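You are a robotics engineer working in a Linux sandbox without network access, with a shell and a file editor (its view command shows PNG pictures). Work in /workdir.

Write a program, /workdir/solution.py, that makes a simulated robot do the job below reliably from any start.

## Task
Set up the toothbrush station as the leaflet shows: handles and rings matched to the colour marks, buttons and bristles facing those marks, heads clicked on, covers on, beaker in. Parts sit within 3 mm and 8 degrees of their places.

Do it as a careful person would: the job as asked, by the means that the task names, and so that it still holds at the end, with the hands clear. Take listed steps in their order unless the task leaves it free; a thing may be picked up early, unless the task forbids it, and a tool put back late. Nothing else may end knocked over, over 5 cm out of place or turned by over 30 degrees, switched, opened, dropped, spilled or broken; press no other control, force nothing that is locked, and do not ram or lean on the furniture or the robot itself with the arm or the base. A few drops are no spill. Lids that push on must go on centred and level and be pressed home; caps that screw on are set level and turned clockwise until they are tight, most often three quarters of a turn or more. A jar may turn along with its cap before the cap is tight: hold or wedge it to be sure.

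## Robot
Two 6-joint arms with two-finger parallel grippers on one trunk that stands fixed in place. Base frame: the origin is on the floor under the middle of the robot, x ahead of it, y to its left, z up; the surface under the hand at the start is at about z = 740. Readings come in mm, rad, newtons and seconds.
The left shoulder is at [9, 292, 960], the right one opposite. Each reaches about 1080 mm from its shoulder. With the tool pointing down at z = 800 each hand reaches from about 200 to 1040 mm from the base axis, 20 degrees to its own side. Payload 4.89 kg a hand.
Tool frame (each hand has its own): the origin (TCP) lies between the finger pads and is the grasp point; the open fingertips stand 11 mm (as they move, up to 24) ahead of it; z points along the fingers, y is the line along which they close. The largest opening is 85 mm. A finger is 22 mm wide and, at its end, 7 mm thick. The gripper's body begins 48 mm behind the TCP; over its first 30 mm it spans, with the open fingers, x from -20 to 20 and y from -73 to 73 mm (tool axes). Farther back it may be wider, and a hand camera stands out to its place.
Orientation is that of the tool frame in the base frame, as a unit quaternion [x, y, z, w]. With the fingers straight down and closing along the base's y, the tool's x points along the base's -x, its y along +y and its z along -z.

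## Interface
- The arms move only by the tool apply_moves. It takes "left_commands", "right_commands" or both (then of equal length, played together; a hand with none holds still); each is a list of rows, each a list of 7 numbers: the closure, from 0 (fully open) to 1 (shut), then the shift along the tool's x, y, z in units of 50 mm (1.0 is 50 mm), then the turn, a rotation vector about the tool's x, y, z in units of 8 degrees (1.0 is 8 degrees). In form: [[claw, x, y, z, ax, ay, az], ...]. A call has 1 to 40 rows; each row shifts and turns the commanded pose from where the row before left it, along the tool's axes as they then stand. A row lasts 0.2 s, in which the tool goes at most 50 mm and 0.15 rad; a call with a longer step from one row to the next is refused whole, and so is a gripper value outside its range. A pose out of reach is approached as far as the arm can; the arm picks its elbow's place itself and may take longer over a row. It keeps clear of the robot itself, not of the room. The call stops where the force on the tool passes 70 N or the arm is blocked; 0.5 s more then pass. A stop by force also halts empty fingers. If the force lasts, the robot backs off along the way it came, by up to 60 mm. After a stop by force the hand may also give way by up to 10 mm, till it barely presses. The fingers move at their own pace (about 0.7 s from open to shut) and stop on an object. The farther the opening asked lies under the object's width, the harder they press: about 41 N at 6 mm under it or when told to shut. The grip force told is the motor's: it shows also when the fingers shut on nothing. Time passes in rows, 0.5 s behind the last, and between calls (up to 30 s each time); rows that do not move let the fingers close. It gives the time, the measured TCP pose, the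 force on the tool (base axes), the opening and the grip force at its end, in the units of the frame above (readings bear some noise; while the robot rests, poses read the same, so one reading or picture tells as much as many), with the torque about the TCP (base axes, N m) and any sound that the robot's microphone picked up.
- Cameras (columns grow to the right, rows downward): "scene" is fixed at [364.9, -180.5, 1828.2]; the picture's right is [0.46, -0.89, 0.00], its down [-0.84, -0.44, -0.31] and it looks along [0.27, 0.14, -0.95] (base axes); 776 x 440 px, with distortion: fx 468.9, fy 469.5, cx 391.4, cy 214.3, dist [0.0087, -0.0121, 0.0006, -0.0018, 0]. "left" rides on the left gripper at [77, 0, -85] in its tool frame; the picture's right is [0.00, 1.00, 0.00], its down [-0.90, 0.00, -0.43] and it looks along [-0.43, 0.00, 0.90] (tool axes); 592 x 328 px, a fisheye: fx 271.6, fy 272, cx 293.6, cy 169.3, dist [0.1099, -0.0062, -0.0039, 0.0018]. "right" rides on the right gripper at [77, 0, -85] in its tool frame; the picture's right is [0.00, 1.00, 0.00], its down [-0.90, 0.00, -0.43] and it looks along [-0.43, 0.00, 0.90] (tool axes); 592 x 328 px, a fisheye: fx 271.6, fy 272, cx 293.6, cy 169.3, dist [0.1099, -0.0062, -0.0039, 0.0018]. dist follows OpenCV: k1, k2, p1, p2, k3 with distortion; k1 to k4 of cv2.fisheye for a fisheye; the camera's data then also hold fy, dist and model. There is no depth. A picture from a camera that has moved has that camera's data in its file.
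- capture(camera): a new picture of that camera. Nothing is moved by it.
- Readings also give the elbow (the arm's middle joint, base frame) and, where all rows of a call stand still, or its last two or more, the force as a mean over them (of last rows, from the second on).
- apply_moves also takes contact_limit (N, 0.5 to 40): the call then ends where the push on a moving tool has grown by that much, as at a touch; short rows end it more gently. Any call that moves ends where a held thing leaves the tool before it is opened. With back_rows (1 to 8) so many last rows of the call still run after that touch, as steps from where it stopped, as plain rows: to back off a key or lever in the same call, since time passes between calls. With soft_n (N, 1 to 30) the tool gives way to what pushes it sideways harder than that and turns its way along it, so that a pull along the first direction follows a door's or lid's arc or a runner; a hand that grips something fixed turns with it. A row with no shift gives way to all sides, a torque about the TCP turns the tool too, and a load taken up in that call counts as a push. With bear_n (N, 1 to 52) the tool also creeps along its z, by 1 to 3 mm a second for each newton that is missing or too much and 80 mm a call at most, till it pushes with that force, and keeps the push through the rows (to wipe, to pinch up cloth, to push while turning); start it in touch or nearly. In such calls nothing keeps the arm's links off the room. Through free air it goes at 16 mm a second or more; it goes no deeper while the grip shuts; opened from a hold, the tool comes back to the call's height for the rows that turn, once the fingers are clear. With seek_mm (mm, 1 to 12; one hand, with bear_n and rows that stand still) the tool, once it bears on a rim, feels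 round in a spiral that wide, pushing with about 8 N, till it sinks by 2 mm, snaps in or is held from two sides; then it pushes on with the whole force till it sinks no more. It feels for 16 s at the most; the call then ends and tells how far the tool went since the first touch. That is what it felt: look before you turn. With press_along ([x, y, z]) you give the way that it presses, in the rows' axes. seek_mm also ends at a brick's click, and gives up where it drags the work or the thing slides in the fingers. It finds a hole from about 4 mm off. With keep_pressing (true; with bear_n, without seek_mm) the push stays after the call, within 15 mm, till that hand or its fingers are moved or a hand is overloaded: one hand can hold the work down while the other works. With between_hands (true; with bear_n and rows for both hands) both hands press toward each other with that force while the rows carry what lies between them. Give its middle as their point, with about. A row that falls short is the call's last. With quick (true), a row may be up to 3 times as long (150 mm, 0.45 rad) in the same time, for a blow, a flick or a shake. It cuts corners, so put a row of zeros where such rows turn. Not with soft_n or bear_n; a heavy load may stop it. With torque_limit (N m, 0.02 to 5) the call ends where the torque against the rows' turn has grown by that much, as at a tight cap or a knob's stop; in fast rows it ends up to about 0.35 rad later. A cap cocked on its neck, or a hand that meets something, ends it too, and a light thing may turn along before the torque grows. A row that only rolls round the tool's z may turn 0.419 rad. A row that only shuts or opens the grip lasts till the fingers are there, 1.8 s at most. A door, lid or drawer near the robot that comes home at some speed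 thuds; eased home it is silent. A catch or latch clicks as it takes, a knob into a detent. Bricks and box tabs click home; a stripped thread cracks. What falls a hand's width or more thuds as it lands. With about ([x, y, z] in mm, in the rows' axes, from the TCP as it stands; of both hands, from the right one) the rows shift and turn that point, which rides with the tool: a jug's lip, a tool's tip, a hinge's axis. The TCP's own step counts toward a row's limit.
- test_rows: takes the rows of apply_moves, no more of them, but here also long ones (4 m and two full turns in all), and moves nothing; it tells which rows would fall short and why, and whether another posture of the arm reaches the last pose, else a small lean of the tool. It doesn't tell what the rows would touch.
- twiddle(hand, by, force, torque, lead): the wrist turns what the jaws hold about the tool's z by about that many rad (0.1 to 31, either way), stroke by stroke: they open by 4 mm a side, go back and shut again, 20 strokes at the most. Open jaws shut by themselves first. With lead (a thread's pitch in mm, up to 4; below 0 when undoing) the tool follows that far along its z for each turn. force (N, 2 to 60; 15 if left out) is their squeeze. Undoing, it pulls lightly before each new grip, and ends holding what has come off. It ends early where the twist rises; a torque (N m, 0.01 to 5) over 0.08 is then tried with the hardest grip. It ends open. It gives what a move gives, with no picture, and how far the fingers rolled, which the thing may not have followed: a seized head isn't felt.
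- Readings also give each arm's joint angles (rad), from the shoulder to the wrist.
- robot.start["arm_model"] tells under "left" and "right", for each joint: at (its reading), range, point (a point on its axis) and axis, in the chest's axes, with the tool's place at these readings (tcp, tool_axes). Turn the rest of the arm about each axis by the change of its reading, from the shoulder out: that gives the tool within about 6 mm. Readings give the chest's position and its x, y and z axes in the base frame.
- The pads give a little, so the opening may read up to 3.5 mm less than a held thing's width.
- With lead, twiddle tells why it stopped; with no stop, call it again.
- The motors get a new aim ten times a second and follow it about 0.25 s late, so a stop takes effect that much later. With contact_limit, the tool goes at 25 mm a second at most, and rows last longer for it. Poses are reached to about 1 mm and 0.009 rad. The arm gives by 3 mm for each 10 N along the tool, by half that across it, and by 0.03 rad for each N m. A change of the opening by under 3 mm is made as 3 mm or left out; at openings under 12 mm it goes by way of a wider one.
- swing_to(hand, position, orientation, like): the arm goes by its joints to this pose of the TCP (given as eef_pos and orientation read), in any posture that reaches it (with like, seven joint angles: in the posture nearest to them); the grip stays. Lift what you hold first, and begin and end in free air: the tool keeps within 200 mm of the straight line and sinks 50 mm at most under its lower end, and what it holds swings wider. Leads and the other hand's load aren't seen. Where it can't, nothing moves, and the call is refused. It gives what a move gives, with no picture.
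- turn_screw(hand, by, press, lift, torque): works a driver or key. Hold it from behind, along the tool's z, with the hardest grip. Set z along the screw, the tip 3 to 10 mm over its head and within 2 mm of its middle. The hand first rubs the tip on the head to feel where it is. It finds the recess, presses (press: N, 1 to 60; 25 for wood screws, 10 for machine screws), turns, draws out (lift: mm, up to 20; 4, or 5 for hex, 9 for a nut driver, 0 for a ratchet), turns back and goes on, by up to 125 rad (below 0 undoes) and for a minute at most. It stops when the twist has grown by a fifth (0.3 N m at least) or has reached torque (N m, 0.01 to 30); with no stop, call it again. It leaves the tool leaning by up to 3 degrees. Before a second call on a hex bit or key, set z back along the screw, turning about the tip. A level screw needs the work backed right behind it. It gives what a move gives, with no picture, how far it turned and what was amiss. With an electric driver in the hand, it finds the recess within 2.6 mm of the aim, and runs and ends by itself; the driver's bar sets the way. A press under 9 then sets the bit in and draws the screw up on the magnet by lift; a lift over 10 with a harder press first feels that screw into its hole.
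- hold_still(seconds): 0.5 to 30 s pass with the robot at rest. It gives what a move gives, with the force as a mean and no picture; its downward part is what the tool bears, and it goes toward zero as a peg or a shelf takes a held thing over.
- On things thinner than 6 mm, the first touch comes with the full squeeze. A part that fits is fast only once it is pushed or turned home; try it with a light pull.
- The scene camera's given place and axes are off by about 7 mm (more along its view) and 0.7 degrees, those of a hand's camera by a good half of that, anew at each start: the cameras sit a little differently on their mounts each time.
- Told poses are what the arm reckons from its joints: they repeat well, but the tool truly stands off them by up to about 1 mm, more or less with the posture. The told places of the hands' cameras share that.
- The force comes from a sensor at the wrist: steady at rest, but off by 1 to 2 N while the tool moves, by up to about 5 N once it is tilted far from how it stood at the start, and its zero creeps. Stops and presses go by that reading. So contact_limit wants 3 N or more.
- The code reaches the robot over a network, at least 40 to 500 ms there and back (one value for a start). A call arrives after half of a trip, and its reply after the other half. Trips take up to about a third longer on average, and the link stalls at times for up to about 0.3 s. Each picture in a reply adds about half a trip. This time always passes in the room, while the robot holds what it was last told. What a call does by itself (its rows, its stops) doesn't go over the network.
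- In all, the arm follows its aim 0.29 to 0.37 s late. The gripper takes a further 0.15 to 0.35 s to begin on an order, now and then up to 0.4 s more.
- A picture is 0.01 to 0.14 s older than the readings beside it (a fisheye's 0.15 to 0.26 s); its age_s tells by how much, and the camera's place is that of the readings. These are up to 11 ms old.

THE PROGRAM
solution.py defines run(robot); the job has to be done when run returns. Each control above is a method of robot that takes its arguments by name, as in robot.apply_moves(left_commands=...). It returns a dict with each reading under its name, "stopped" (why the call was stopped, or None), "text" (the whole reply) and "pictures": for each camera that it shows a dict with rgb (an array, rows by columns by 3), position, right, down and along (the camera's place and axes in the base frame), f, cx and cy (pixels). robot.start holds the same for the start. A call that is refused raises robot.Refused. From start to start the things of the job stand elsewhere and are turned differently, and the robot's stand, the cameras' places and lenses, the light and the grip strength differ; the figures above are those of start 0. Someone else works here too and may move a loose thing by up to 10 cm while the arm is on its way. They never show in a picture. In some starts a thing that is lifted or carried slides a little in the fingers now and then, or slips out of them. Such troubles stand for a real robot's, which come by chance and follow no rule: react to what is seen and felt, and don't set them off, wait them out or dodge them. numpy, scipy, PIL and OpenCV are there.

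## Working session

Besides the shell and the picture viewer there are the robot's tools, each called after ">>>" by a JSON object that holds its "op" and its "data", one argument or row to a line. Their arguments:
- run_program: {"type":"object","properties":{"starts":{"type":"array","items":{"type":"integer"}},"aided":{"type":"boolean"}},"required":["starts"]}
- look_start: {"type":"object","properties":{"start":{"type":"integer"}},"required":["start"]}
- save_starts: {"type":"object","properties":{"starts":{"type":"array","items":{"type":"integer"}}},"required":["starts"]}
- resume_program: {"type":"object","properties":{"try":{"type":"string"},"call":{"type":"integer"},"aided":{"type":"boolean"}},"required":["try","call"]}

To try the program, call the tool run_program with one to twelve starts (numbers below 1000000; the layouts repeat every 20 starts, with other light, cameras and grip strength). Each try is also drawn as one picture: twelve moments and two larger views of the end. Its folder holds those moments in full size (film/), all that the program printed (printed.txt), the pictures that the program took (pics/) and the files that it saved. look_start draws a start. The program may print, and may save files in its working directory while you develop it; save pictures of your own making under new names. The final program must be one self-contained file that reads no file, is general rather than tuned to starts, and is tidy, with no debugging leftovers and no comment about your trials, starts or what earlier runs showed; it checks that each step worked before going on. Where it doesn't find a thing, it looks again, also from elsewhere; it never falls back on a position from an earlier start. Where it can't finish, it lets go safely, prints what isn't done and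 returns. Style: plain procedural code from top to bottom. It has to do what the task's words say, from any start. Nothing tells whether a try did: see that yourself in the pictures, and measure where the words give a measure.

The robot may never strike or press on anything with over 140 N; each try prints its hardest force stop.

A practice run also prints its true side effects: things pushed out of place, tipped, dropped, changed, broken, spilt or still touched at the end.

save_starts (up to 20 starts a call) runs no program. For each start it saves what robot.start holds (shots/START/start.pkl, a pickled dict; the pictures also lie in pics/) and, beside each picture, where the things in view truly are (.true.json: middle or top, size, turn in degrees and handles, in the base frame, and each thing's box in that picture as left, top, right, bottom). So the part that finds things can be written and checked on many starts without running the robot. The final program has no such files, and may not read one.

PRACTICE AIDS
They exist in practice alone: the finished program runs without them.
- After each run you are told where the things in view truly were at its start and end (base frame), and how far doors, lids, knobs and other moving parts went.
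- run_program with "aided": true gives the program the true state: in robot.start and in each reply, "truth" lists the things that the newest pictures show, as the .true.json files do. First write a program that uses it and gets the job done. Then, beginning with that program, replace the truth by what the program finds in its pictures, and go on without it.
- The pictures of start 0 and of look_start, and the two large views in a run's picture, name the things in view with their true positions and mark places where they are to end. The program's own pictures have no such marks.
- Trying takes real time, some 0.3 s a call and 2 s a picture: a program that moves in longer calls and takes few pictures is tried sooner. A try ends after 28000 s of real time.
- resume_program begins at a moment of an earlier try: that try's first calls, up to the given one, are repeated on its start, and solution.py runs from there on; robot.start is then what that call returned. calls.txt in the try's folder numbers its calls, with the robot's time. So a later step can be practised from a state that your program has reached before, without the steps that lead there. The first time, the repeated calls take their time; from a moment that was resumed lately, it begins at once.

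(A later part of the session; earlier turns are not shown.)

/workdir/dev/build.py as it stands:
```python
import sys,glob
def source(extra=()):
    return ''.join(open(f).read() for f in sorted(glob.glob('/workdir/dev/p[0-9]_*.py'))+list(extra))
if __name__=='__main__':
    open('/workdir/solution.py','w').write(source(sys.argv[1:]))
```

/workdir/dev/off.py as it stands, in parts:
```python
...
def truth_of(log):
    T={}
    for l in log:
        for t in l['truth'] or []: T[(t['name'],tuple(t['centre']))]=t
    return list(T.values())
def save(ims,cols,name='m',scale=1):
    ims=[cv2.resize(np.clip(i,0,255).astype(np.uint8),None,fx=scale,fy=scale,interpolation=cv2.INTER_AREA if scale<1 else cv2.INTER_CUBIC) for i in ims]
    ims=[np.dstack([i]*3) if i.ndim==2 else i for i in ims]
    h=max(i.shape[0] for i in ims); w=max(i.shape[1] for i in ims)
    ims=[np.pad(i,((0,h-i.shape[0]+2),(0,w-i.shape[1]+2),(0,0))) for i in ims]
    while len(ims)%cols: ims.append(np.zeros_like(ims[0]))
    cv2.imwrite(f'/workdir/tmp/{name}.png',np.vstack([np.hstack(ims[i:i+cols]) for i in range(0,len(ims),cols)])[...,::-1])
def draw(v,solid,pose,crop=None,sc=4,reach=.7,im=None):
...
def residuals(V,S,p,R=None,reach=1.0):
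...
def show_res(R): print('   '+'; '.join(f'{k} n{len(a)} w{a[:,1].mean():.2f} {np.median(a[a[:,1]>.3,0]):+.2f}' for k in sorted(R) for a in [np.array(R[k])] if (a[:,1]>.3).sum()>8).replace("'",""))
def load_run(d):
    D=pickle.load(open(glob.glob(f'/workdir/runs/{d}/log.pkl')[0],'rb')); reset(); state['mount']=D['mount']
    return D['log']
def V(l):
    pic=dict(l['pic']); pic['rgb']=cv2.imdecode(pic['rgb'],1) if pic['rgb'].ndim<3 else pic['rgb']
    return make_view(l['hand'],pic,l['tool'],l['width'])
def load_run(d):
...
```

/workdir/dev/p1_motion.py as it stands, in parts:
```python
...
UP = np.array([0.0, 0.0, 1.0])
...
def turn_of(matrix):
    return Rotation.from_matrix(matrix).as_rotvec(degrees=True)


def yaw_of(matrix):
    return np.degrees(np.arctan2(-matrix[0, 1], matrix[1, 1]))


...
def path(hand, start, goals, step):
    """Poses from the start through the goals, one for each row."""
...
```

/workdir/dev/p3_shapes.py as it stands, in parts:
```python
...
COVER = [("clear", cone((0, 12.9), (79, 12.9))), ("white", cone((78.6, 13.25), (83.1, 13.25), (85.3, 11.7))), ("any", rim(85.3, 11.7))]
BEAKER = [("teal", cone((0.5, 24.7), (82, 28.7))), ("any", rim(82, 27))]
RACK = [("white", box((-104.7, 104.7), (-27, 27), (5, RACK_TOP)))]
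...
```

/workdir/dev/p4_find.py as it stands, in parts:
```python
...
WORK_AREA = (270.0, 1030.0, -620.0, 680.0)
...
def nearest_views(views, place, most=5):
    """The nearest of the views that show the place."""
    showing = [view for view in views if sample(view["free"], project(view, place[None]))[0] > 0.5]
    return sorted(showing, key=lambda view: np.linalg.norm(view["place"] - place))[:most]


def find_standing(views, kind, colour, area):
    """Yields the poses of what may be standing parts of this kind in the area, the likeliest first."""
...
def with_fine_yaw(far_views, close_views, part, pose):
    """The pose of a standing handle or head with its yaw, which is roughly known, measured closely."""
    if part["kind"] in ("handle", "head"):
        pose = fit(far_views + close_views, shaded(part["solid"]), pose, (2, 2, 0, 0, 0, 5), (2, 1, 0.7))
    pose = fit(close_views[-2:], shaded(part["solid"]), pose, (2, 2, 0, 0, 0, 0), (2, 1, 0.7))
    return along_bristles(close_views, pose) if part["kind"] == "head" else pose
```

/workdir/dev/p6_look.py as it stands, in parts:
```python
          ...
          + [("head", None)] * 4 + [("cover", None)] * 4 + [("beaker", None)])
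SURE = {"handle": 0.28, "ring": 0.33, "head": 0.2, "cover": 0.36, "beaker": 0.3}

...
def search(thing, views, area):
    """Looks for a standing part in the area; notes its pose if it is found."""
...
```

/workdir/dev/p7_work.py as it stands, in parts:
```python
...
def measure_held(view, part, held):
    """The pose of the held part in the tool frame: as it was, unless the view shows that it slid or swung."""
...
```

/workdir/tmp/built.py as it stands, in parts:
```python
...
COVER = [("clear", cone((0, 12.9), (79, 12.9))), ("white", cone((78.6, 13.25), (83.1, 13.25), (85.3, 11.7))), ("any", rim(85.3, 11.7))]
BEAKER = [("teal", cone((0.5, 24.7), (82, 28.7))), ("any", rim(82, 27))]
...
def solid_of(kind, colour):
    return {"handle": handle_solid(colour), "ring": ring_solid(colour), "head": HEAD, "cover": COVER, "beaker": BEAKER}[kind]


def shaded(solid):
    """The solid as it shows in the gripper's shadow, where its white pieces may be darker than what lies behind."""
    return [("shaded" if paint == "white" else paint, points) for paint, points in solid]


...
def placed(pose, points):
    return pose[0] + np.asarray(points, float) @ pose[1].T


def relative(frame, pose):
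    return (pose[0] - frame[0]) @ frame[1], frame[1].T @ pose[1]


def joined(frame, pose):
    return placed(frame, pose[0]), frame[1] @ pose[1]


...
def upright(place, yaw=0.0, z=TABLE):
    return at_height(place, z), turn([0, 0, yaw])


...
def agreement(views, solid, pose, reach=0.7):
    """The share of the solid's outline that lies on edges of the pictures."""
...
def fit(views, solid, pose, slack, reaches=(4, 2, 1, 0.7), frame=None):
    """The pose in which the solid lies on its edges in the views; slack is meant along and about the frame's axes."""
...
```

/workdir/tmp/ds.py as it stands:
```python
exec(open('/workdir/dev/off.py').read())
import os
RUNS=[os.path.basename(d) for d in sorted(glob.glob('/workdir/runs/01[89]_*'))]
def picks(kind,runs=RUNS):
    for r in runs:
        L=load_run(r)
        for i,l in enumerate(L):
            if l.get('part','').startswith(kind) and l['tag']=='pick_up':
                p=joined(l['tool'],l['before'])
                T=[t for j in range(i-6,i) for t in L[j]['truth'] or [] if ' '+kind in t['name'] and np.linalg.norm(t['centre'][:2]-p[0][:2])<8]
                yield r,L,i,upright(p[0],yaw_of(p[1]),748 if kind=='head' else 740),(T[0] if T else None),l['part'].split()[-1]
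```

```bash
cd /workdir && cat > tmp/d1.py <<'EOF'
exec(open('/workdir/tmp/ds.py').read())
for r in RUNS[int(sys.argv[1])::2]:
    L=load_run(r); vs=[V(l) for l in L[:12]]; T=[t for t in truth_of(L[:12]) if 'cover' in t['name']]
    out=[]
    for p in find_standing(vs,'cover',None,WORK_AREA):
        near=nearest_views(vs,p[0]+UP*42,4); a=agreement(near,COVER,p,1.2); d=min(np.linalg.norm(t['centre'][:2]-p[0][:2]) for t in T)
        out.append('%s%.2f'%('T' if d<4 else 'x' if d>15 else '?',a))
    print(r,*out[:7],flush=True)
EOF
cat > tmp/d2.py <<'EOF'
exec(open('/workdir/tmp/ds.py').read())
n=0
for r in [x for x in RUNS if x>'019'][int(sys.argv[1])::2]:
    L=load_run(r); held=None
    for i,l in enumerate(L):
        if 'held' not in l: continue
        k=l['part'].split(); part=dict(kind=k[0],solid=solid_of(k[0],k[-1])); S=shaded(part['solid']); v=V(l)
        if l['tag']=='pick_up':
            vs=[V(L[j]) for j in range(i-6,i)]; p=joined(l['tool'],l['before']); p=upright(p[0],yaw_of(p[1]),748 if k[0]=='head' else 740)
            p=with_fine_yaw(vs[:3],vs[3:],part,p)
            a,b=relative(v['tool'],p); q=fit([v],S,joined(v['tool'],(a*[1,0,1],b)),(.3,.3,0,0,0,0),(1.2,.7)); held=relative(v['tool'],q); cnt=0
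            if abs(held[0]-a*[1,0,1]).max()>.7: print(r,i,l['part'],'post-grip shift',held[0]-a*[1,0,1])
            continue
        cnt+=1
        if cnt>5: continue
        q=measure_held(v,part,held); n+=1
        c=placed(joined(l['tool'],q),[0,-.9*(k[0]=='head'),{'handle':74.5,'ring':4.5,'head':35,'cover':42,'beaker':41}[k[0]]])
        T=[t for t in l['truth'] if ' '+k[0] in t['name'] and k[-1] in t['name'] and np.linalg.norm(t['centre']-c)<30]
        e=(c-T[0]['centre'])@l['tool'][1] if T else np.zeros(3)
        if abs(q[0]-held[0]).max()>1e-6 or abs(e).max()>2: print(r,i,l['part'],'moved',q[0]-held[0],turn_of(q[1]@held[1].T),'ag %.2f %.2f'%(agreement([v],S,joined(v['tool'],held),.6),agreement([v],S,joined(v['tool'],q),.6)),'err',e if T else '',flush=True)
        held=q
print(n)
EOF
(python3 tmp/d1.py 0 > tmp/o0; python3 tmp/d2.py 0 >> tmp/o0) & (python3 tmp/d1.py 1 > tmp/o1; python3 tmp/d2.py 1 >> tmp/o1); wait; cat tmp/o0 tmp/o1 | sed 's/  */ /g'
```

```text
018_start0 T0.52 T0.52 T0.53 T0.51 x0.35 x0.24 x0.20
018_start2 T0.52 T0.43 T0.46 T0.40 x0.24 x0.22 x0.22
018_start4 T0.59 T0.48 T0.51 T0.51 x0.32 x0.22 x0.21
019_start10 T0.54 T0.50 T0.51 T0.51 x0.30 x0.24 x0.22
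019_start12 T0.50 T0.52 T0.49 T0.45 x0.28 x0.21 x0.21
019_start6 T0.56 T0.51 T0.47 T0.44 x0.31 x0.21 x0.16
019_start8 T0.55 T0.54 T0.50 T0.51 x0.27 x0.25 x0.16
019_start10 54 handle orange post-grip shift [-0.05 -0.74 -0.01]
019_start6 257 beaker moved [-1.04 0.18 -0.52] [-0. -0.85 -0. ] ag 0.36 0.47 err [-0.8 0.71 -0.56]
019_start8 68 handle purple post-grip shift [-0.15 0.7 -0.01]
019_start8 69 handle purple moved [-1.04 0.38 3.12] [ 0. -0.56 0.01] ag 0.39 0.55 err [-0.53 0.7 0.2 ]
019_start8 246 beaker moved [-0.48 0.31 1.06] [ 0. -0.6 0. ] ag 0.34 0.53 err [-0.53 -0.87 -0.05]
275
018_start1 T0.60 T0.60 T0.63 T0.55 x0.34 x0.35 x0.31
018_start3 T0.51 T0.52 T0.50 T0.46 x0.29 x0.20 x0.14
018_start5 T0.51 T0.51 T0.50 T0.44 x0.34 x0.34 x0.24
019_start11 T0.52 T0.50 T0.48 T0.49 x0.13 x0.12 x0.12
019_start13 T0.53 T0.53 T0.52 T0.46 x0.31 x0.26 x0.19
019_start7 T0.57 T0.55 T0.54 T0.54 x0.32 x0.38 x0.30
019_start9 T0.50 T0.49 T0.51 T0.47 x0.26 x0.14 x0.09
019_start11 114 ring pink moved [-0.19 -0.14 1.38] [ 0. -0.54 -0. ] ag 0.28 0.37 err [-1.63 0.29 0.78]
019_start11 138 head moved [ 0.45 0.94 -0.16] [-0. 1.34 -0. ] ag 0.30 0.43 err [-2.08 0.18 0.52]
019_start11 139 head moved [-0.15 0.39 -0.21] [-0. -0.39 -0. ] ag 0.41 0.54 err [-1.43 0.54 -0.12]
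019_start11 149 head post-grip shift [-0.1 0.95 -0.01]
019_start11 221 cover moved [0. 0. 0.] [0. 0. 0.] ag 0.47 0.47 err [-2.14 0.66 1.44]
019_start11 248 beaker moved [-0.26 0.37 -0.34] [ 0. -0.18 0. ] ag 0.31 0.41 err [-1.59 -0.66 -0.01]
019_start7 135 head moved [ 0.35 -0.5 -0.31] [0. 0.97 0.01] ag 0.38 0.66 err [-0.45 0.42 0.09]
019_start7 235 cover moved [-0. -0. -0.] [ 0. -0. 0.] ag 0.52 0.52 err [-2.14 -0.59 0.92]
019_start7 237 cover moved [-0. -0. 0.] [-0. 0. -0.] ag 0.53 0.53 err [-2.43 -0.27 1.09]
019_start7 253 beaker moved [-1.99 0.2 -1.07] [-0. -1.6 -0. ] ag 0.33 0.47 err [-2.21 -0.37 -1.23]
019_start7 254 beaker moved [-0. -0. 0.] [0. 0. 0.] ag 0.43 0.43 err [-2.16 -0.11 -0.44]
019_start7 255 beaker moved [0. 0. 0.] [ 0. 0. -0.] ag 0.43 0.43 err [-2.11 -0.2 -0.85]
019_start7 256 beaker moved [-1.98 -0.19 -0.24] [-0. -1.78 -0. ] ag 0.29 0.41 err [-1.46 -0.43 -1.49]
019_start9 56 handle pink post-grip shift [-0.48 0.75 -0.01]
019_start9 276 beaker moved [-1.6 0.08 -0.78] [ 0. -1.3 0. ] ag 0.34 0.47 err [-1.71 -0.5 -0.04]
019_start9 278 beaker moved [ 0. -0. 0.] [0. 0. 0.] ag 0.40 0.40 err [-2.04 0.02 -0.09]
019_start9 279 beaker moved [-2.66 0. -0.78] [ 0. -2.31 0. ] ag 0.19 0.42 err [-2.12 -0.37 -1.83]
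278
```

```bash
cd /workdir && cat > tmp/d3.py <<'EOF'
exec(open('/workdir/tmp/ds.py').read())
ims=[];R={}
for r,L,i,p,t,c in picks('beaker',RUNS[6:]):
    vs=[V(L[j]) for j in range(i-6,i+1)]; p=fit(vs[:6],BEAKER,p,(2,2,0,0,0,0),(2,1,.7))
    residuals(vs[3:],BEAKER,p,R)
    if len(ims)<4 and r[-1] in '7902':
        v=vs[-1]; ims.append(draw(dict(v,rgb=255*(v['rgb']/255)**.7),BEAKER,p,None,2.2,1.)[170:,420:880])
show_res(R); save(ims,4)
EOF
python3 tmp/d3.py
```

```text
   (0.5, rim) n975 w0.62 +0.14; (7.5, side) n343 w0.78 +0.46; (22.5, side) n355 w0.79 +0.44; (37.5, side) n350 w0.78 +0.43; (52.5, side) n341 w0.72 +0.44; (67.5, side) n254 w0.63 +0.36; (82.0, rim) n6417 w0.73 +0.28; (82.5, side) n76 w0.70 +0.50
```

View /workdir/tmp/m.png

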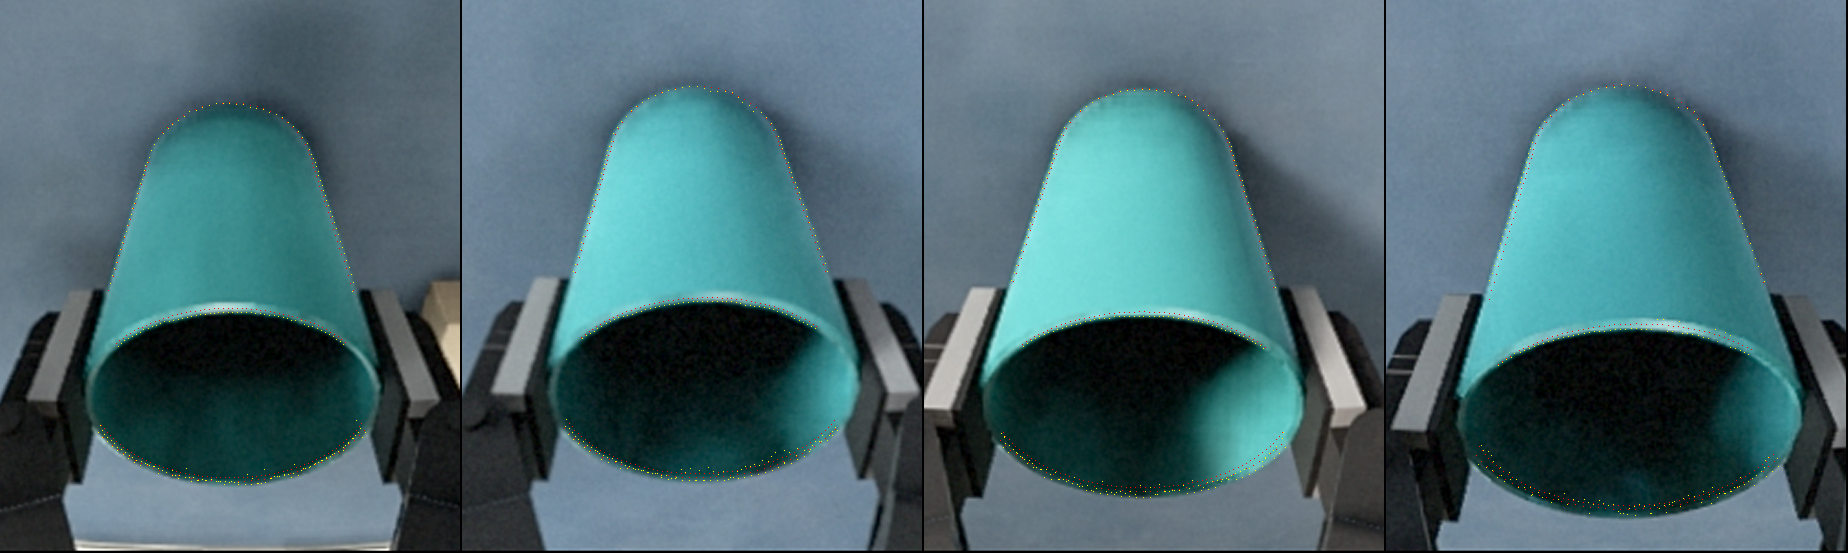

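```bash
cd /workdir && sed -i 's/BEAKER = \[("teal", cone((0.5, 24.7), (82, 28.7))), ("any", rim(82, 27))\]/BEAKER = [("teal", cone((0.8, 25.1), (82, 29.1))), ("any", rim(82, 27.2))]/' dev/p3_shapes.py && sed -i 's/"cover": 0.36, "beaker"/"cover": 0.35, "beaker"/' dev/p6_look.py && python3 tmp/d3.py && python3 dev/build.py dev/dbg1.py && cat > tmp/sum.py <<'EOF'
import sys,re,glob,os
import numpy as np
st={}
for d in [os.path.basename(x) for a in sys.argv[1:] for x in sorted(glob.glob(f'/workdir/runs/{a}*'))]:
    h='';out=[];kind=''
    for l in open(f'/workdir/runs/{d}/out.txt'):
        l=re.sub(' +',' ',l.rstrip().replace('np.float64','')).replace('[ ','[')
        if l.startswith('== install'): w=l.split(); kind=w[2]; h=' '.join(w[2:w.index('t')]).replace('slot ','s').replace('call ','c'); continue
        bad=('False' in l and 'press 28' not in l) or 'None' in l or '!!' in l or 'look_again' in l or 'put_down' in l or 'Error' in l or 'File' in l or ('press' in l and not re.search('press (28|35)',l)) or l.startswith('== ') or l.startswith(' *') or 'true_up' in l
        m=re.search(r'held #.* moved \[([^]]*)\]',l)
        if m and max(abs(float(x)) for x in m[1].split())>2: bad=True
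        b=re.search(r'button (\S+)',l)
        if b and float(b[1])<.5: bad=True
        m=re.match(r' placed #\d+ \[([^]]*)\]',l)
        if m:
            v=np.array([float(x) for x in m[1].split()]); st.setdefault(kind+' placed z',[]).append(v[2]); st.setdefault(kind+' placed xy',[]).append(np.hypot(*v[:2]))
            if np.linalg.norm(v)>2.3: bad=True
        m=re.search(r'pecks (\d+)',l)
        if m:
            st.setdefault(kind+' pecks',[]).append(int(m[1]))
            if int(m[1])>4: bad=True
        for key in ('pick','placed'):
            y=re.search(key+r'.*yaw([+-]\d+)',l)
            if y:
                st.setdefault(f'{kind} {key} yawerr',[]).append(int(y[1]))
                if abs(int(y[1]))>3: bad=True
        y=re.search(r'twist (\S+)',l)
        if y and kind in('handle','head'): st.setdefault(kind+' twist',[]).append(float(y[1]))
        if bad: out.append(f'  {h}|{l[:140]}'); h=''
        if l.startswith('end t'): end=l
    print('#',d,end[:26]); print(*out[:int(os.environ.get('N',14))],sep='\n') if out else 0
for k,v in sorted(st.items()): v=np.array(v); print(f'{k}: n{len(v)} {v.mean():.1f}±{v.std():.1f} [{v.min():.1f},{v.max():.1f}]',end='; ')
EOF
```

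```text
   (0.8, rim) n981 w0.62 +0.02; (7.5, side) n329 w0.78 +0.16; (22.5, side) n352 w0.79 +0.11; (37.5, side) n349 w0.78 +0.14; (52.5, side) n331 w0.74 +0.15; (67.5, side) n250 w0.64 +0.11; (82.0, rim) n6420 w0.75 +0.13; (82.5, side) n72 w0.72 +0.21
```

>>> {"op": "run_program", "data": {
  "starts": [14,15,16,17,18,19,33,26],
  "aided": true
}}

```text
start 14: the program ran to its end; ended at 1425 s after 765 calls; force stops 0; side effects: none; picture: runs/022_start14/film.png
truly, at the start (base frame, mm): charging base middle [574.0, 48.0, 757.0], turned -160.0 degrees; green brush handle middle [807.0, 267.0, 814.0], turned 116.0 degrees; green ring middle [399.0, 224.0, 744.0], turned -148.0 degrees; clear brush cover middle [563.0, -198.0, 782.0], turned -137.0 degrees; orange brush handle middle [439.0, 289.0, 814.0], turned 175.0 degrees; orange ring middle [600.0, 347.0, 744.0], turned -73.0 degrees; clear brush cover middle [536.0, -324.0, 782.0], turned -74.0 degrees; purple brush handle middle [549.0, 423.0, 814.0], turned -39.0 degrees; purple ring middle [633.0, 517.0, 744.0], turned 164.0 degrees; clear brush cover middle [768.0, -87.0, 782.0], turned -133.0 degrees; pink brush handle middle [792.0, 368.0, 814.0], turned -31.0 degrees; pink ring middle [517.0, 194.0, 744.0], turned 42.0 degrees; clear brush cover middle [857.0, -162.0, 782.0], turned -84.0 degrees; teal rinse beaker middle [670.0, -119.0, 781.0], turned 17.0 degrees; brush head middle [671.0, -210.0, 783.0], turned -66.0 degrees; brush head middle [670.0, -264.0, 783.0], turned -131.0 degrees
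truly, at the end (base frame, mm): charging base middle [574.0, 48.0, 757.0], turned -160.0 degrees; green brush handle middle [682.0, 88.0, 828.0], turned -159.0 degrees; green ring middle [681.0, 88.0, 876.0], turned -125.0 degrees; clear brush cover middle [630.0, 68.0, 914.0], turned -116.0 degrees; orange brush handle middle [630.0, 69.0, 828.0], turned -160.0 degrees; orange ring middle [630.0, 68.0, 876.0], turned 129.0 degrees; clear brush cover middle [579.0, 49.0, 914.0], turned -54.0 degrees; purple brush handle middle [580.0, 49.0, 828.0], turned -159.0 degrees; purple ring middle [579.0, 49.0, 876.0], turned -7.0 degrees; clear brush cover middle [681.0, 88.0, 914.0], turned -113.0 degrees; pink brush handle middle [527.0, 31.0, 828.0], turned -160.0 degrees; pink ring middle [527.0, 30.0, 876.0], turned -125.0 degrees; clear brush cover middle [527.0, 30.0, 914.0], turned -63.0 degrees; teal rinse beaker middle [471.0, 9.0, 803.0], turned 43.0 degrees; brush head middle [527.0, 31.0, 916.0], turned -159.0 degrees; brush head middle [579.0, 50.0, 916.0], turned -159.0 degrees

start 15: the program ran to its end; ended at 1365 s after 702 calls; force stops 0; side effects: none; picture: runs/022_start15/film.png
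truly, at the start (base frame, mm): charging base middle [611.0, -60.0, 757.0], turned -176.0 degrees; green brush handle middle [789.0, 46.0, 814.0], turned -23.0 degrees; green ring middle [367.0, 181.0, 744.0], turned 53.0 degrees; clear brush cover middle [772.0, -463.0, 782.0], turned 65.0 degrees; orange brush handle middle [646.0, 122.0, 814.0], turned -31.0 degrees; orange ring middle [626.0, 53.0, 744.0], turned -15.0 degrees; clear brush cover middle [774.0, -296.0, 782.0], turned 163.0 degrees; purple brush handle middle [472.0, 193.0, 814.0], turned 4.0 degrees; purple ring middle [793.0, 283.0, 744.0], turned 138.0 degrees; clear brush cover middle [565.0, -155.0, 782.0], turned -129.0 degrees; pink brush handle middle [773.0, 152.0, 814.0], turned 65.0 degrees; pink ring middle [715.0, 73.0, 744.0], turned -30.0 degrees; clear brush cover middle [690.0, -498.0, 782.0], turned -112.0 degrees; teal rinse beaker middle [743.0, -188.0, 781.0], turned 112.0 degrees; brush head middle [561.0, -223.0, 783.0], turned -58.0 degrees; brush head middle [567.0, -277.0, 783.0], turned -123.0 degrees
truly, at the end (base frame, mm): charging base middle [611.0, -60.0, 757.0], turned -176.0 degrees; green brush handle middle [726.0, -52.0, 828.0], turned -177.0 degrees; green ring middle [726.0, -52.0, 876.0], turned 58.0 degrees; clear brush cover middle [562.0, -63.0, 914.0], turned 69.0 degrees; orange brush handle middle [671.0, -56.0, 828.0], turned -177.0 degrees; orange ring middle [670.0, -57.0, 876.0], turned -95.0 degrees; clear brush cover middle [726.0, -53.0, 914.0], turned 166.0 degrees; purple brush handle middle [616.0, -59.0, 828.0], turned -174.0 degrees; purple ring middle [615.0, -60.0, 876.0], turned 142.0 degrees; clear brush cover middle [615.0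, -60.0, 914.0], turned -129.0 degrees; pink brush handle middle [561.0, -63.0, 828.0], turned -175.0 degrees; pink ring middle [562.0, -63.0, 876.0], turned -147.0 degrees; clear brush cover middle [670.0, -57.0, 914.0], turned -108.0 degrees; teal rinse beaker middle [500.0, -67.0, 803.0], turned 116.0 degrees; brush head middle [561.0, -62.0, 916.0], turned -177.0 degrees; brush head middle [671.0, -56.0, 916.0], turned -176.0 degrees

start 16: the program ran to its end; ended at 1403 s after 703 calls; force stops 0; side effects: none; picture: runs/022_start16/film.png
truly, at the start (base frame, mm): charging base middle [442.0, 141.0, 757.0], turned 96.0 degrees; green brush handle middle [739.0, 109.0, 814.0], turned 1.0 degrees; green ring middle [793.0, 322.0, 744.0], turned 63.0 degrees; clear brush cover middle [345.0, -221.0, 782.0], turned 53.0 degrees; orange brush handle middle [707.0, 372.0, 814.0], turned -174.0 degrees; orange ring middle [731.0, 223.0, 744.0], turned -166.0 degrees; clear brush cover middle [670.0, 56.0, 782.0], turned -132.0 degrees; purple brush handle middle [572.0, 188.0, 814.0], turned -155.0 degrees; purple ring middle [594.0, 83.0, 744.0], turned 137.0 degrees; clear brush cover middle [488.0, -87.0, 782.0], turned 82.0 degrees; pink brush handle middle [559.0, 341.0, 814.0], turned -17.0 degrees; pink ring middle [464.0, 363.0, 744.0], turned 14.0 degrees; clear brush cover middle [471.0, -388.0, 782.0], turned 148.0 degrees; teal rinse beaker middle [671.0, -138.0, 781.0], turned 74.0 degrees; brush head middle [538.0, -158.0, 783.0], turned -71.0 degrees; brush head middle [533.0, -212.0, 783.0], turned -136.0 degrees
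truly, at the end (base frame, mm): charging base middle [442.0, 141.0, 757.0], turned 96.0 degrees; green brush handle middle [455.0, 26.0, 828.0], turned 95.0 degrees; green ring middle [455.0, 26.0, 876.0], turned 165.0 degrees; clear brush cover middle [437.0, 192.0, 914.0], turned 149.0 degrees; orange brush handle middle [449.0, 81.0, 828.0], turned 97.0 degrees; orange ring middle [448.0, 82.0, 876.0], turned -72.0 degrees; clear brush cover middle [455.0, 26.0, 914.0], turned -37.0 degrees; purple brush handle middle [443.0, 136.0, 828.0], turned 95.0 degrees; purple ring middle [443.0, 137.0, 876.0], turned -121.0 degrees; clear brush cover middle [443.0, 137.0, 914.0], turned 176.0 degrees; pink brush handle middle [437.0, 191.0, 828.0], turned 95.0 degrees; pink ring middle [437.0, 192.0, 876.0], turned 111.0 degrees; clear brush cover middle [448.0, 82.0, 914.0], turned -115.0 degrees; teal rinse beaker middle [431.0, 251.0, 803.0], turned -9.0 degrees; brush head middle [438.0, 192.0, 916.0], turned 97.0 degrees; brush head middle [449.0, 82.0, 916.0], turned 96.0 degrees

start 17: the program ran to its end; ended at 1466 s after 694 calls; force stops 0; side effects: none; picture: runs/022_start17/film.png
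truly, at the start (base frame, mm): charging base middle [708.0, -49.0, 757.0], turned -84.0 degrees; green brush handle middle [601.0, 392.0, 814.0], turned -47.0 degrees; green ring middle [828.0, 357.0, 744.0], turned 165.0 degrees; clear brush cover middle [818.0, -264.0, 782.0], turned -168.0 degrees; orange brush handle middle [868.0, 207.0, 814.0], turned 47.0 degrees; orange ring middle [844.0, -50.0, 744.0], turned -42.0 degrees; clear brush cover middle [611.0, -160.0, 782.0], turned -153.0 degrees; purple brush handle middle [601.0, 243.0, 814.0], turned -16.0 degrees; purple ring middle [885.0, 312.0, 744.0], turned -35.0 degrees; clear brush cover middle [814.0, -139.0, 782.0], turned 121.0 degrees; pink brush handle middle [858.0, 57.0, 814.0], turned -30.0 degrees; pink ring middle [654.0, 216.0, 744.0], turned -126.0 degrees; clear brush cover middle [706.0, -347.0, 782.0], turned -121.0 degrees; teal rinse beaker middle [546.0, -18.0, 781.0], turned 102.0 degrees; brush head middle [579.0, -265.0, 783.0], turned -85.0 degrees; brush head middle [560.0, -316.0, 783.0], turned -150.0 degrees
truly, at the end (base frame, mm): charging base middle [708.0, -49.0, 757.0], turned -84.0 degrees; green brush handle middle [696.0, 66.0, 828.0], turned -84.0 degrees; green ring middle [695.0, 67.0, 876.0], turned 81.0 degrees; clear brush cover middle [701.0, 11.0, 914.0], turned 109.0 degrees; orange brush handle middle [702.0, 11.0, 828.0], turned -84.0 degrees; orange ring middle [701.0, 11.0, 876.0], turned -124.0 degrees; clear brush cover middle [714.0, -98.0, 914.0], turned 122.0 degrees; purple brush handle middle [708.0, -43.0, 828.0], turned -83.0 degrees; purple ring middle [707.0, -43.0, 876.0], turned 2.0 degrees; clear brush cover middle [695.0, 67.0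, 914.0], turned 21.0 degrees; pink brush handle middle [714.0, -98.0, 828.0], turned -85.0 degrees; pink ring middle [714.0, -98.0, 876.0], turned 151.0 degrees; clear brush cover middle [707.0, -43.0, 914.0], turned 155.0 degrees; teal rinse beaker middle [721.0, -159.0, 803.0], turned -161.0 degrees; brush head middle [714.0, -98.0, 916.0], turned -84.0 degrees; brush head middle [707.0, -43.0, 916.0], turned -82.0 degrees

start 18: the program ran to its end; ended at 1402 s after 786 calls; force stops 0; side effects: none; picture: runs/022_start18/film.png
truly, at the start (base frame, mm): charging base middle [439.0, 6.0, 757.0], turned 153.0 degrees; green brush handle middle [460.0, 367.0, 814.0], turned 112.0 degrees; green ring middle [554.0, 187.0, 744.0], turned 100.0 degrees; clear brush cover middle [839.0, -280.0, 782.0], turned -60.0 degrees; orange brush handle middle [390.0, 247.0, 814.0], turned 42.0 degrees; orange ring middle [761.0, 377.0, 744.0], turned 104.0 degrees; clear brush cover middle [736.0, -232.0, 782.0], turned -169.0 degrees; purple brush handle middle [531.0, 250.0, 814.0], turned 109.0 degrees; purple ring middle [430.0, 452.0, 744.0], turned 10.0 degrees; clear brush cover middle [450.0, -172.0, 782.0], turned 10.0 degrees; pink brush handle middle [453.0, 241.0, 814.0], turned -170.0 degrees; pink ring middle [684.0, 17.0, 744.0], turned 169.0 degrees; clear brush cover middle [667.0, -131.0, 782.0], turned -107.0 degrees; teal rinse beaker middle [667.0, -52.0, 781.0], turned 70.0 degrees; brush head middle [529.0, -159.0, 783.0], turned -64.0 degrees; brush head middle [530.0, -213.0, 783.0], turned -129.0 degrees
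truly, at the end (base frame, mm): charging base middle [439.0, 6.0, 757.0], turned 153.0 degrees; green brush handle middle [542.0, -47.0, 828.0], turned 154.0 degrees; green ring middle [542.0, -47.0, 876.0], turned 74.0 degrees; orange brush handle middle [493.0, -22.0, 828.0], turned 152.0 degrees; orange ring middle [494.0, -21.0, 876.0], turned 77.0 degrees; clear brush cover middle [394.0, 28.0, 914.0], turned -12.0 degrees; purple brush handle middle [443.0, 4.0, 828.0], turned 154.0 degrees; purple ring middle [443.0, 3.0, 876.0], turned -17.0 degrees; clear brush cover middle [541.0, -47.0, 914.0], turned 163.0 degrees; pink brush handle middle [395.0, 29.0, 828.0], turned 156.0 degrees; pink ring middle [394.0, 29.0, 876.0], turned -93.0 degrees; clear brush cover middle [443.0, 4.0, 914.0], turned 46.0 degrees; teal rinse beaker middle [734.0, -102.0, 781.0], turned 69.0 degrees; brush head middle [493.0, -21.0, 916.0], turned 152.0 degrees; brush head middle [542.0, -46.0, 916.0], turned 152.0 degrees; brush head middle [444.0, 4.0, 916.0], turned 153.0 degrees
Not done: 1 cover(s) not in place.
Not done: 1 beaker(s) not in place.

start 19: the program ran to its end; ended at 1385 s after 774 calls; force stops 0; side effects: none; picture: runs/022_start19/film.png
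truly, at the start (base frame, mm): charging base middle [547.0, 93.0, 757.0], turned -1.0 degrees; green brush handle middle [616.0, 286.0, 814.0], turned 6.0 degrees; green ring middle [543.0, 229.0, 744.0], turned 122.0 degrees; clear brush cover middle [814.0, -269.0, 782.0], turned 82.0 degrees; orange brush handle middle [713.0, 262.0, 814.0], turned 120.0 degrees; orange ring middle [621.0, 542.0, 744.0], turned 88.0 degrees; clear brush cover middle [850.0, -164.0, 782.0], turned -68.0 degrees; purple brush handle middle [749.0, 188.0, 814.0], turned 25.0 degrees; purple ring middle [845.0, 405.0, 744.0], turned 88.0 degrees; clear brush cover middle [698.0, -3.0, 782.0], turned -29.0 degrees; pink brush handle middle [626.0, 395.0, 814.0], turned 48.0 degrees; pink ring middle [660.0, 184.0, 744.0], turned -119.0 degrees; clear brush cover middle [667.0, -77.0, 782.0], turned 163.0 degrees; teal rinse beaker middle [795.0, 1.0, 781.0], turned 145.0 degrees; brush head middle [715.0, -143.0, 783.0], turned -75.0 degrees; brush head middle [706.0, -197.0, 783.0], turned -140.0 degrees
truly, at the end (base frame, mm): charging base middle [547.0, 93.0, 757.0], turned -1.0 degrees; green brush handle middle [433.0, 97.0, 828.0], turned -1.0 degrees; green ring middle [432.0, 97.0, 876.0], turned 120.0 degrees; clear brush cover middle [542.0, 93.0, 914.0], turned 80.0 degrees; orange brush handle middle [488.0, 95.0, 828.0], turned -2.0 degrees; orange ring middle [488.0, 94.0, 876.0], turned 92.0 degrees; clear brush cover middle [598.0, 92.0, 914.0], turned -70.0 degrees; purple brush handle middle [542.0, 93.0, 828.0], turned -1.0 degrees; purple ring middle [542.0, 93.0, 876.0], turned 66.0 degrees; clear brush cover middle [432.0, 97.0, 914.0], turned -30.0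 degrees; pink brush handle middle [598.0, 92.0, 828.0], turned -2.0 degrees; pink ring middle [598.0, 92.0, 876.0], turned 150.0 degrees; clear brush cover middle [488.0, 94.0, 914.0], turned 163.0 degrees; teal rinse beaker middle [657.0, 92.0, 803.0], turned -6.0 degrees; brush head middle [598.0, 91.0, 916.0], turned 0.0 degrees; brush head middle [542.0, 93.0, 916.0], turned -1.0 degrees

start 33: the program ran to its end; ended at 1577 s after 746 calls; force stops 0; side effects: none; picture: runs/022_start33/film.png
truly, at the start (base frame, mm): charging base middle [688.0, -39.0, 757.0], turned -90.0 degrees; green brush handle middle [713.0, 339.0, 814.0], turned 18.0 degrees; green ring middle [553.0, 56.0, 744.0], turned -27.0 degrees; clear brush cover middle [781.0, -73.0, 782.0], turned -160.0 degrees; orange brush handle middle [498.0, 176.0, 814.0], turned -161.0 degrees; orange ring middle [844.0, 94.0, 744.0], turned 37.0 degrees; clear brush cover middle [908.0, -331.0, 782.0], turned 152.0 degrees; purple brush handle middle [781.0, 18.0, 814.0], turned 63.0 degrees; purple ring middle [837.0, 8.0, 744.0], turned 8.0 degrees; clear brush cover middle [923.0, -382.0, 782.0], turned -116.0 degrees; pink brush handle middle [484.0, -36.0, 814.0], turned -58.0 degrees; pink ring middle [770.0, -155.0, 744.0], turned -104.0 degrees; clear brush cover middle [694.0, -239.0, 782.0], turned 164.0 degrees; teal rinse beaker middle [828.0, -261.0, 781.0], turned -3.0 degrees; brush head middle [551.0, -121.0, 783.0], turned -65.0 degrees; brush head middle [551.0, -175.0, 783.0], turned -130.0 degrees
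truly, at the end (base frame, mm): charging base middle [688.0, -39.0, 757.0], turned -90.0 degrees; green brush handle middle [688.0, 76.0, 828.0], turned -88.0 degrees; green ring middle [688.0, 76.0, 876.0], turned -110.0 degrees; clear brush cover middle [688.0, 76.0, 914.0], turned 65.0 degrees; orange brush handle middle [688.0, 21.0, 828.0], turned -90.0 degrees; orange ring middle [689.0, 21.0, 876.0], turned -56.0 degrees; clear brush cover middle [688.0, -34.0, 914.0], turned -28.0 degrees; purple brush handle middle [688.0, -34.0, 828.0], turned -90.0 degrees; purple ring middle [688.0, -34.0, 876.0], turned -82.0 degrees; clear brush cover middle [689.0, -88.0, 914.0], turned 154.0 degrees; pink brush handle middle [689.0, -89.0, 828.0], turned -92.0 degrees; pink ring middle [689.0, -88.0, 876.0], turned 24.0 degrees; clear brush cover middle [689.0, 21.0, 914.0], turned 74.0 degrees; teal rinse beaker middle [688.0, -150.0, 803.0], turned 88.0 degrees; brush head middle [688.0, -89.0, 916.0], turned -92.0 degrees; brush head middle [687.0, -34.0, 916.0], turned -91.0 degrees

start 26: the program ran to its end; ended at 1572 s after 719 calls; force stops 0; side effects: none; picture: runs/022_start26/film.png
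truly, at the start (base frame, mm): charging base middle [606.0, -14.0, 757.0], turned -141.0 degrees; green brush handle middle [797.0, 37.0, 814.0], turned -119.0 degrees; green ring middle [889.0, 241.0, 744.0], turned 121.0 degrees; clear brush cover middle [865.0, 7.0, 782.0], turned 157.0 degrees; orange brush handle middle [834.0, 304.0, 814.0], turned -131.0 degrees; orange ring middle [920.0, 288.0, 744.0], turned -52.0 degrees; clear brush cover middle [795.0, -46.0, 782.0], turned 127.0 degrees; purple brush handle middle [704.0, 358.0, 814.0], turned -150.0 degrees; purple ring middle [602.0, 156.0, 744.0], turned 74.0 degrees; clear brush cover middle [617.0, -208.0, 782.0], turned 139.0 degrees; pink brush handle middle [802.0, 109.0, 814.0], turned 3.0 degrees; pink ring middle [895.0, 93.0, 744.0], turned 139.0 degrees; clear brush cover middle [946.0, -298.0, 782.0], turned 85.0 degrees; teal rinse beaker middle [912.0, -220.0, 781.0], turned -9.0 degrees; brush head middle [687.0, -244.0, 783.0], turned -62.0 degrees; brush head middle [690.0, -298.0, 783.0], turned -127.0 degrees
truly, at the end (base frame, mm): charging base middle [606.0, -14.0, 757.0], turned -141.0 degrees; green brush handle middle [696.0, 57.0, 828.0], turned -142.0 degrees; green ring middle [697.0, 58.0, 876.0], turned -23.0 degrees; clear brush cover middle [566.0, -45.0, 914.0], turned 166.0 degrees; orange brush handle middle [653.0, 23.0, 828.0], turned -140.0 degrees; orange ring middle [653.0, 23.0, 876.0], turned 163.0 degrees; clear brush cover middle [653.0, 23.0, 914.0], turned 166.0 degrees; purple brush handle middle [611.0, -11.0, 828.0], turned -143.0 degrees; purple ring middle [611.0, -11.0, 876.0], turned -64.0 degrees; clear brush cover middle [697.0, 58.0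, 914.0], turned 176.0 degrees; pink brush handle middle [567.0, -45.0, 828.0], turned -141.0 degrees; pink ring middle [567.0, -45.0, 876.0], turned -17.0 degrees; clear brush cover middle [611.0, -11.0, 914.0], turned 94.0 degrees; teal rinse beaker middle [519.0, -83.0, 803.0], turned 14.0 degrees; brush head middle [567.0, -45.0, 916.0], turned -141.0 degrees; brush head middle [610.0, -11.0, 916.0], turned -141.0 degrees
```

```bash
cd /workdir && python3 tmp/sum.py 022
```

```text
# 022_start14 end t 1425.00 calls 765 re
  handle purple s2 c84| !! call 100 t 200.00 bring_over [549.1 421.9 888.4] F [0.3 -0.5 0. ] w 17.90 stopped in row 4 (left hand): the held thing left the tool; th
  | goal None base err[0.1 -0.6 0. ] yaw+0
  | put_down None
  | -> False home False
  handle green s0 c138| !! call 155 t 303.20 bring_over [729. 153.2 1064.7] F [-0.3 0. -0.2] w 17.90 stopped in row 14 (left hand): the held thing left the tool; t
  | goal None base err[-0.3 -0.4 0. ] yaw+0
  | put_down None
  | -> False home False
  |== look_again #79 call 183 missing []
# 022_start15 end t 1364.90 calls 702 re
  ring orange s1 c194| pick #90 None w 32.90 0.10 None [0, 180, 0] clear 23.65
  | -> False home False
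# 022_start16 end t 1403.20 calls 703 re
# 022_start17 end t 1466.00 calls 694 re
# 022_start18 end t 1401.50 calls 786 re
  | base err[-0.5 -0.8 0. ] yaw-0; rack ; handle green err[-1. -0. 0.5] yaw-3; handle orange err[-0.2 0.9 0.5] yaw+5; handle purple err[-0.9 -0
  handle pink s3 c84| held #45 [2. -0. 139.] moved [1.2 0.1 20.3] [0. 0.5 0. ] ag 0.47 err[-0.2 0.2 1.1] yaw-2 tilt 1 w 26.80
  ring green s0 c264|== look_again #145 call 326 missing []
  head s0 c437| placed #209 [0.2 -0.6 -0. ] twist -4.4 err[-0.3 -0.2 -0. ] yaw-4
  head s1 c474| held #217 [0. 0.3 30.5] moved [0.3 0.2 -2.2] [0. 1. -0.] ag 0.65 err[-1. 0.3 -0.6] yaw-0 tilt 1 w 12.80
  cover s3 c511| !! call 528 t 977.30 bring_over [836.9 -279.8 1035.7] F [-0.1 0.1 0.3] w 20.80 stopped in row 7 (right hand): the held thing left the tool;
  | goal None base err[-0.5 -0.7 0. ] yaw-0
  | put_down None
  | -> False home False
  cover s3 c529| lowered #249 True -0.09 pecks 6
  cover s0 c630|== look_again #300 call 695 missing ['cover']
  |== look_again #312 call 721 missing []
  cover s1 c721| -> False home False
  |== look_again #327 call 753 missing ['cover']
# 022_start19 end t 1385.30 calls 774 re
  ring orange s1 c229| pick #106 None w 33.30 0.00 None [0, 0, 0] clear 29.99
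  | -> False home False
  head s3 c463| placed #218 [-0.2 1.2 0.3] twist -7.0 err[-0.2 0.5 0.3] yaw-9
  | -> False home True
  head s3 c501| true_up
  cover s1 c570| lowered #267 True -0.30 pecks 9
# 022_start26 end t 1571.70 calls 719 re
  cover s0 c485| lowered #231 True -0.20 pecks 7
# 022_start33 end t 1577.10 calls 746 re
  ring green s0 c195| pick #90 None w 32.80 0.00 None [0, 0, 0] clear 30.62
  | -> False home False
  head s0 c354| -> False home True
  head s0 c393| true_up
beaker pecks: n7 1.0±0.0 [1.0,1.0]; beaker placed xy: n7 0.6±0.3 [0.2,1.3]; beaker placed z: n7 0.8±0.3 [0.5,1.5]; cover pecks: n62 1.6±1.5 [1.0,9.0]; cover placed xy: n31 0.6±0.3 [0.0,1.2]; cover placed z: n31 0.1±0.3 [-0.5,0.6]; handle pecks: n32 1.0±0.0 [1.0,1.0]; handle pick yawerr: n34 0.3±0.9 [-1.0,2.0]; handle placed xy: n32 0.5±0.2 [0.1,1.0]; handle placed yawerr: n32 0.2±0.9 [-1.0,2.0]; handle placed z: n32 -0.0±0.2 [-0.5,0.6]; handle twist: n32 0.1±1.0 [-1.5,2.9]; head pecks: n32 1.1±0.3 [1.0,3.0]; head pick yawerr: n17 -0.2±1.3 [-3.0,2.0]; head placed xy: n34 0.8±0.4 [0.0,1.7]; head placed yawerr: n17 -0.6±2.6 [-9.0,3.0]; head placed z: n34 0.3±0.3 [-0.4,0.8]; head twist: n34 -0.3±2.3 [-7.0,3.6]; ring pecks: n32 1.0±0.0 [1.0,1.0]; ring placed xy: n32 0.6±0.3 [0.1,1.2]; ring placed z: n32 0.2±0.5 [-0.6,1.6]; 
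```

```bash
cd /workdir && cat > tmp/track.py <<'EOF'
# track.py run name-substring: print truth changes over time
import pickle,sys,numpy as np
D=pickle.load(open(f'/workdir/runs/{sys.argv[1]}/log.pkl','rb')); seen=[]
lo,hi=(int(sys.argv[3]),int(sys.argv[4])) if len(sys.argv)>3 else (0,10**6)
for i,l in enumerate(D['log']):
    for t in l['truth'] or []:
        if sys.argv[2] in t['name']:
            c=np.array(t['centre'])
            if not any(np.linalg.norm(c-s)<4 for s in seen):
                seen.append(c)
                if lo<=i<=hi and 'held' not in l: print(i,'call',l['call'],l['tag'],t['name'],t['centre'],'yaw',t['yaw'],'tilt',t['tilt'])
EOF
python3 tmp/track.py 022_start14 handle; echo; python3 tmp/track.py 022_start18 cover;  python3 tmp/track.py 022_start18 "green ring"; python3 tmp/track.py 022_start18 "beaker"; grep -h "left the tool" -r runs/022_start14/out.txt | head -2; sed -n 95,103p runs/022_start14/calls.txt;  sed -n 150,157p runs/022_start14/calls.txt; python3 - <<'EOF'
import pickle
for r,a,b in (('022_start14',97,102),('022_start14',152,157),('022_start18',525,530)):
  D=pickle.load(open(f'/workdir/runs/{r}/log.pkl','rb'))
  for c in D['calls']:
    if a<=c[0]<=b: print(c[0],c[1],{k[-8:]:v for k,v in c[4].items() if 'pos' in k or 'ft_' in k or k in('heard','clock','stopped') or 'grip' in k})
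EOF
```

```text
0 call 3 survey green brush handle [807.0, 267.0, 814.0] yaw 116.0 tilt 0
0 call 3 survey orange brush handle [439.0, 289.0, 814.0] yaw 175.0 tilt 0
0 call 3 survey purple brush handle [549.0, 423.0, 814.0] yaw -39.0 tilt 0
0 call 3 survey pink brush handle [792.0, 368.0, 814.0] yaw -31.0 tilt 0
68 call 159 look_again green brush handle [750.0, 186.0, 814.0] yaw 155.0 tilt 0

0 call 3 survey clear brush cover [839.0, -280.0, 782.0] yaw -60.0 tilt 0
0 call 3 survey clear brush cover [736.0, -232.0, 782.0] yaw -169.0 tilt 0
0 call 3 survey clear brush cover [450.0, -172.0, 782.0] yaw 10.0 tilt 0
0 call 3 survey clear brush cover [667.0, -131.0, 782.0] yaw -107.0 tilt 0
233 call 532 check_up_on clear brush cover [901.0, -247.0, 753.0] yaw -62.0 tilt 90
0 call 3 survey green ring [554.0, 187.0, 744.0] yaw 100.0 tilt 0
0 call 3 survey teal rinse beaker [667.0, -52.0, 781.0] yaw 70.0 tilt 0
89 call 201 pick_up teal rinse beaker [734.0, -102.0, 781.0] yaw 69.0 tilt 0
      !! call 100 t 200.00 bring_over [549.1 421.9 888.4] F [ 0.3 -0.5  0. ] w 17.90 stopped in row 4 (left hand): the held thing left the tool; the commanded pose is now the measured one 
      !! call 155 t 303.20 bring_over [ 729.   153.2 1064.7] F [-0.3  0.  -0.2] w 17.90 stopped in row 14 (left hand): the held thing left the tool; the commanded pose is now the measured one thud
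95 192.2 s capture
96 196.5 s apply_moves
97 196.6 s capture
98 198.3 s apply_moves
99 198.4 s capture
100 200.0 s apply_moves
101 201.5 s apply_moves
102 205.4 s apply_moves
103 207.4 s apply_moves
150 295.4 s apply_moves
151 295.4 s capture
152 297.9 s apply_moves
153 298.0 s capture
154 299.7 s apply_moves
155 303.2 s apply_moves
156 304.5 s apply_moves
157 307.5 s apply_moves
98 pick_up {'clock': 198.3, 'stopped': None, 'heard': None, '_eef_pos': [549.3, 421.9, 858.9], 'entation': [0.329, 0.944, 0.001, 0.0], 'ft_force': [0.1, -1.0, 1.3], 't_moment': [0.09, 0.02, 0.01], 'er_width': 27.0, 'er_force': 31.8}
100 bring_over {'clock': 200.0, 'stopped': 'stopped in row 4 (left hand): the held thing left the tool; the commanded pose is now the measured one', 'heard': None, '_eef_pos': [549.1, 421.9, 888.4], 'entation': [0.329, 0.944, 0.002, 0.0], 'ft_force': [0.3, -0.5, 0.0], 't_moment': [0.07, 0.04, -0.03], 'er_width': 17.9, 'er_force': 0.1}
101 put_down {'clock': 201.5, 'stopped': None, 'heard': None, '_eef_pos': [549.1, 421.9, 888.4], 'entation': [0.329, 0.944, 0.002, 0.0], 'ft_force': [0.8, -0.1, -0.1], 't_moment': [0.01, 0.11, -0.04], 'er_width': 38.0, 'er_force': 0.1}
102 check_up_on {'clock': 205.4, 'stopped': None, 'heard': None, '_eef_pos': [730.0, 438.9, 1015.1], 'entation': [0.409, 0.91, -0.028, 0.064], 'ft_force': [-0.2, 0.1, -0.1], 't_moment': [-0.04, -0.04, 0.0], 'er_width': 38.0, 'er_force': 0.0}
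152 pick_up {'clock': 297.9, 'stopped': None, 'heard': None, '_eef_pos': [807.8, 266.1, 859.0], 'entation': [0.521, 0.854, -0.001, 0.002], 'ft_force': [0.0, -0.3, 0.6], 't_moment': [0.04, 0.01, -0.02], 'er_width': 27.0, 'er_force': 38.6}
154 bring_over {'clock': 299.7, 'stopped': None, 'heard': None, '_eef_pos': [807.3, 266.0, 889.3], 'entation': [0.521, 0.854, -0.001, 0.002], 'ft_force': [0.3, 0.3, -2.0], 't_moment': [-0.06, 0.03, -0.03], 'er_width': 27.0, 'er_force': 38.5}
155 bring_over {'clock': 303.2, 'stopped': 'stopped in row 14 (left hand): the held thing left the tool; the commanded pose is now the measured one', 'heard': 'thud', '_eef_pos': [729.0, 153.2, 1064.7], 'entation': [0.087, 0.996, 0.004, 0.0], 'ft_force': [-0.3, 0.0, -0.2], 't_moment': [-0.02, -0.04, -0.02], 'er_width': 17.9, 'er_force': 0.0}
156 put_down {'clock': 304.5, 'stopped': None, 'heard': None, '_eef_pos': [729.1, 153.2, 1064.8], 'entation': [0.087, 0.996, 0.004, 0.0], 'ft_force': [-0.4, 0.3, 0.0], 't_moment': [-0.04, -0.06, -0.01], 'er_width': 38.0, 'er_force': 0.0}
157 look_again {'clock': 307.5, 'stopped': None, 'heard': None, '_eef_pos': [469.4, 529.4, 1079.7], 'entation': [0.0, 1.0, -0.002, 0.002], 'ft_force': [0.5, -0.5, 0.0], 't_moment': [0.09, 0.04, -0.01], 'er_width': 38.0, 'er_force': 0.1}
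525 pick_up {'clock': 974.0, 'stopped': None, 'heard': None, '_eef_pos': [838.1, -280.8, 814.9], 'ft_force': [-0.1, -0.2, 1.2], 'er_width': 26.4, 'er_force': 20.7}
527 bring_over {'clock': 975.6, 'stopped': None, 'heard': None, '_eef_pos': [837.9, -280.5, 844.4], 'ft_force': [-0.3, 0.1, 0.0], 'er_width': 26.4, 'er_force': 19.9}
528 bring_over {'clock': 977.3, 'stopped': 'stopped in row 7 (right hand): the held thing left the tool; the commanded pose is now the measured one', 'heard': 'thud', '_eef_pos': [836.9, -279.8, 1035.7], 'ft_force': [-0.1, 0.1, 0.3], 'er_width': 20.8, 'er_force': 0.0}
529 put_down {'clock': 978.8, 'stopped': None, 'heard': None, '_eef_pos': [837.2, -280.0, 1035.5], 'ft_force': [-1.0, 0.3, 0.1], 'er_width': 36.8, 'er_force': 0.0}
530 check_up_on {'clock': 991.8, 'stopped': None, 'heard': None, '_eef_pos': [662.7, -144.4, 1014.8], 'ft_force': [0.2, 0.4, 0.1], 'er_width': 36.8, 'er_force': 0.1}
```

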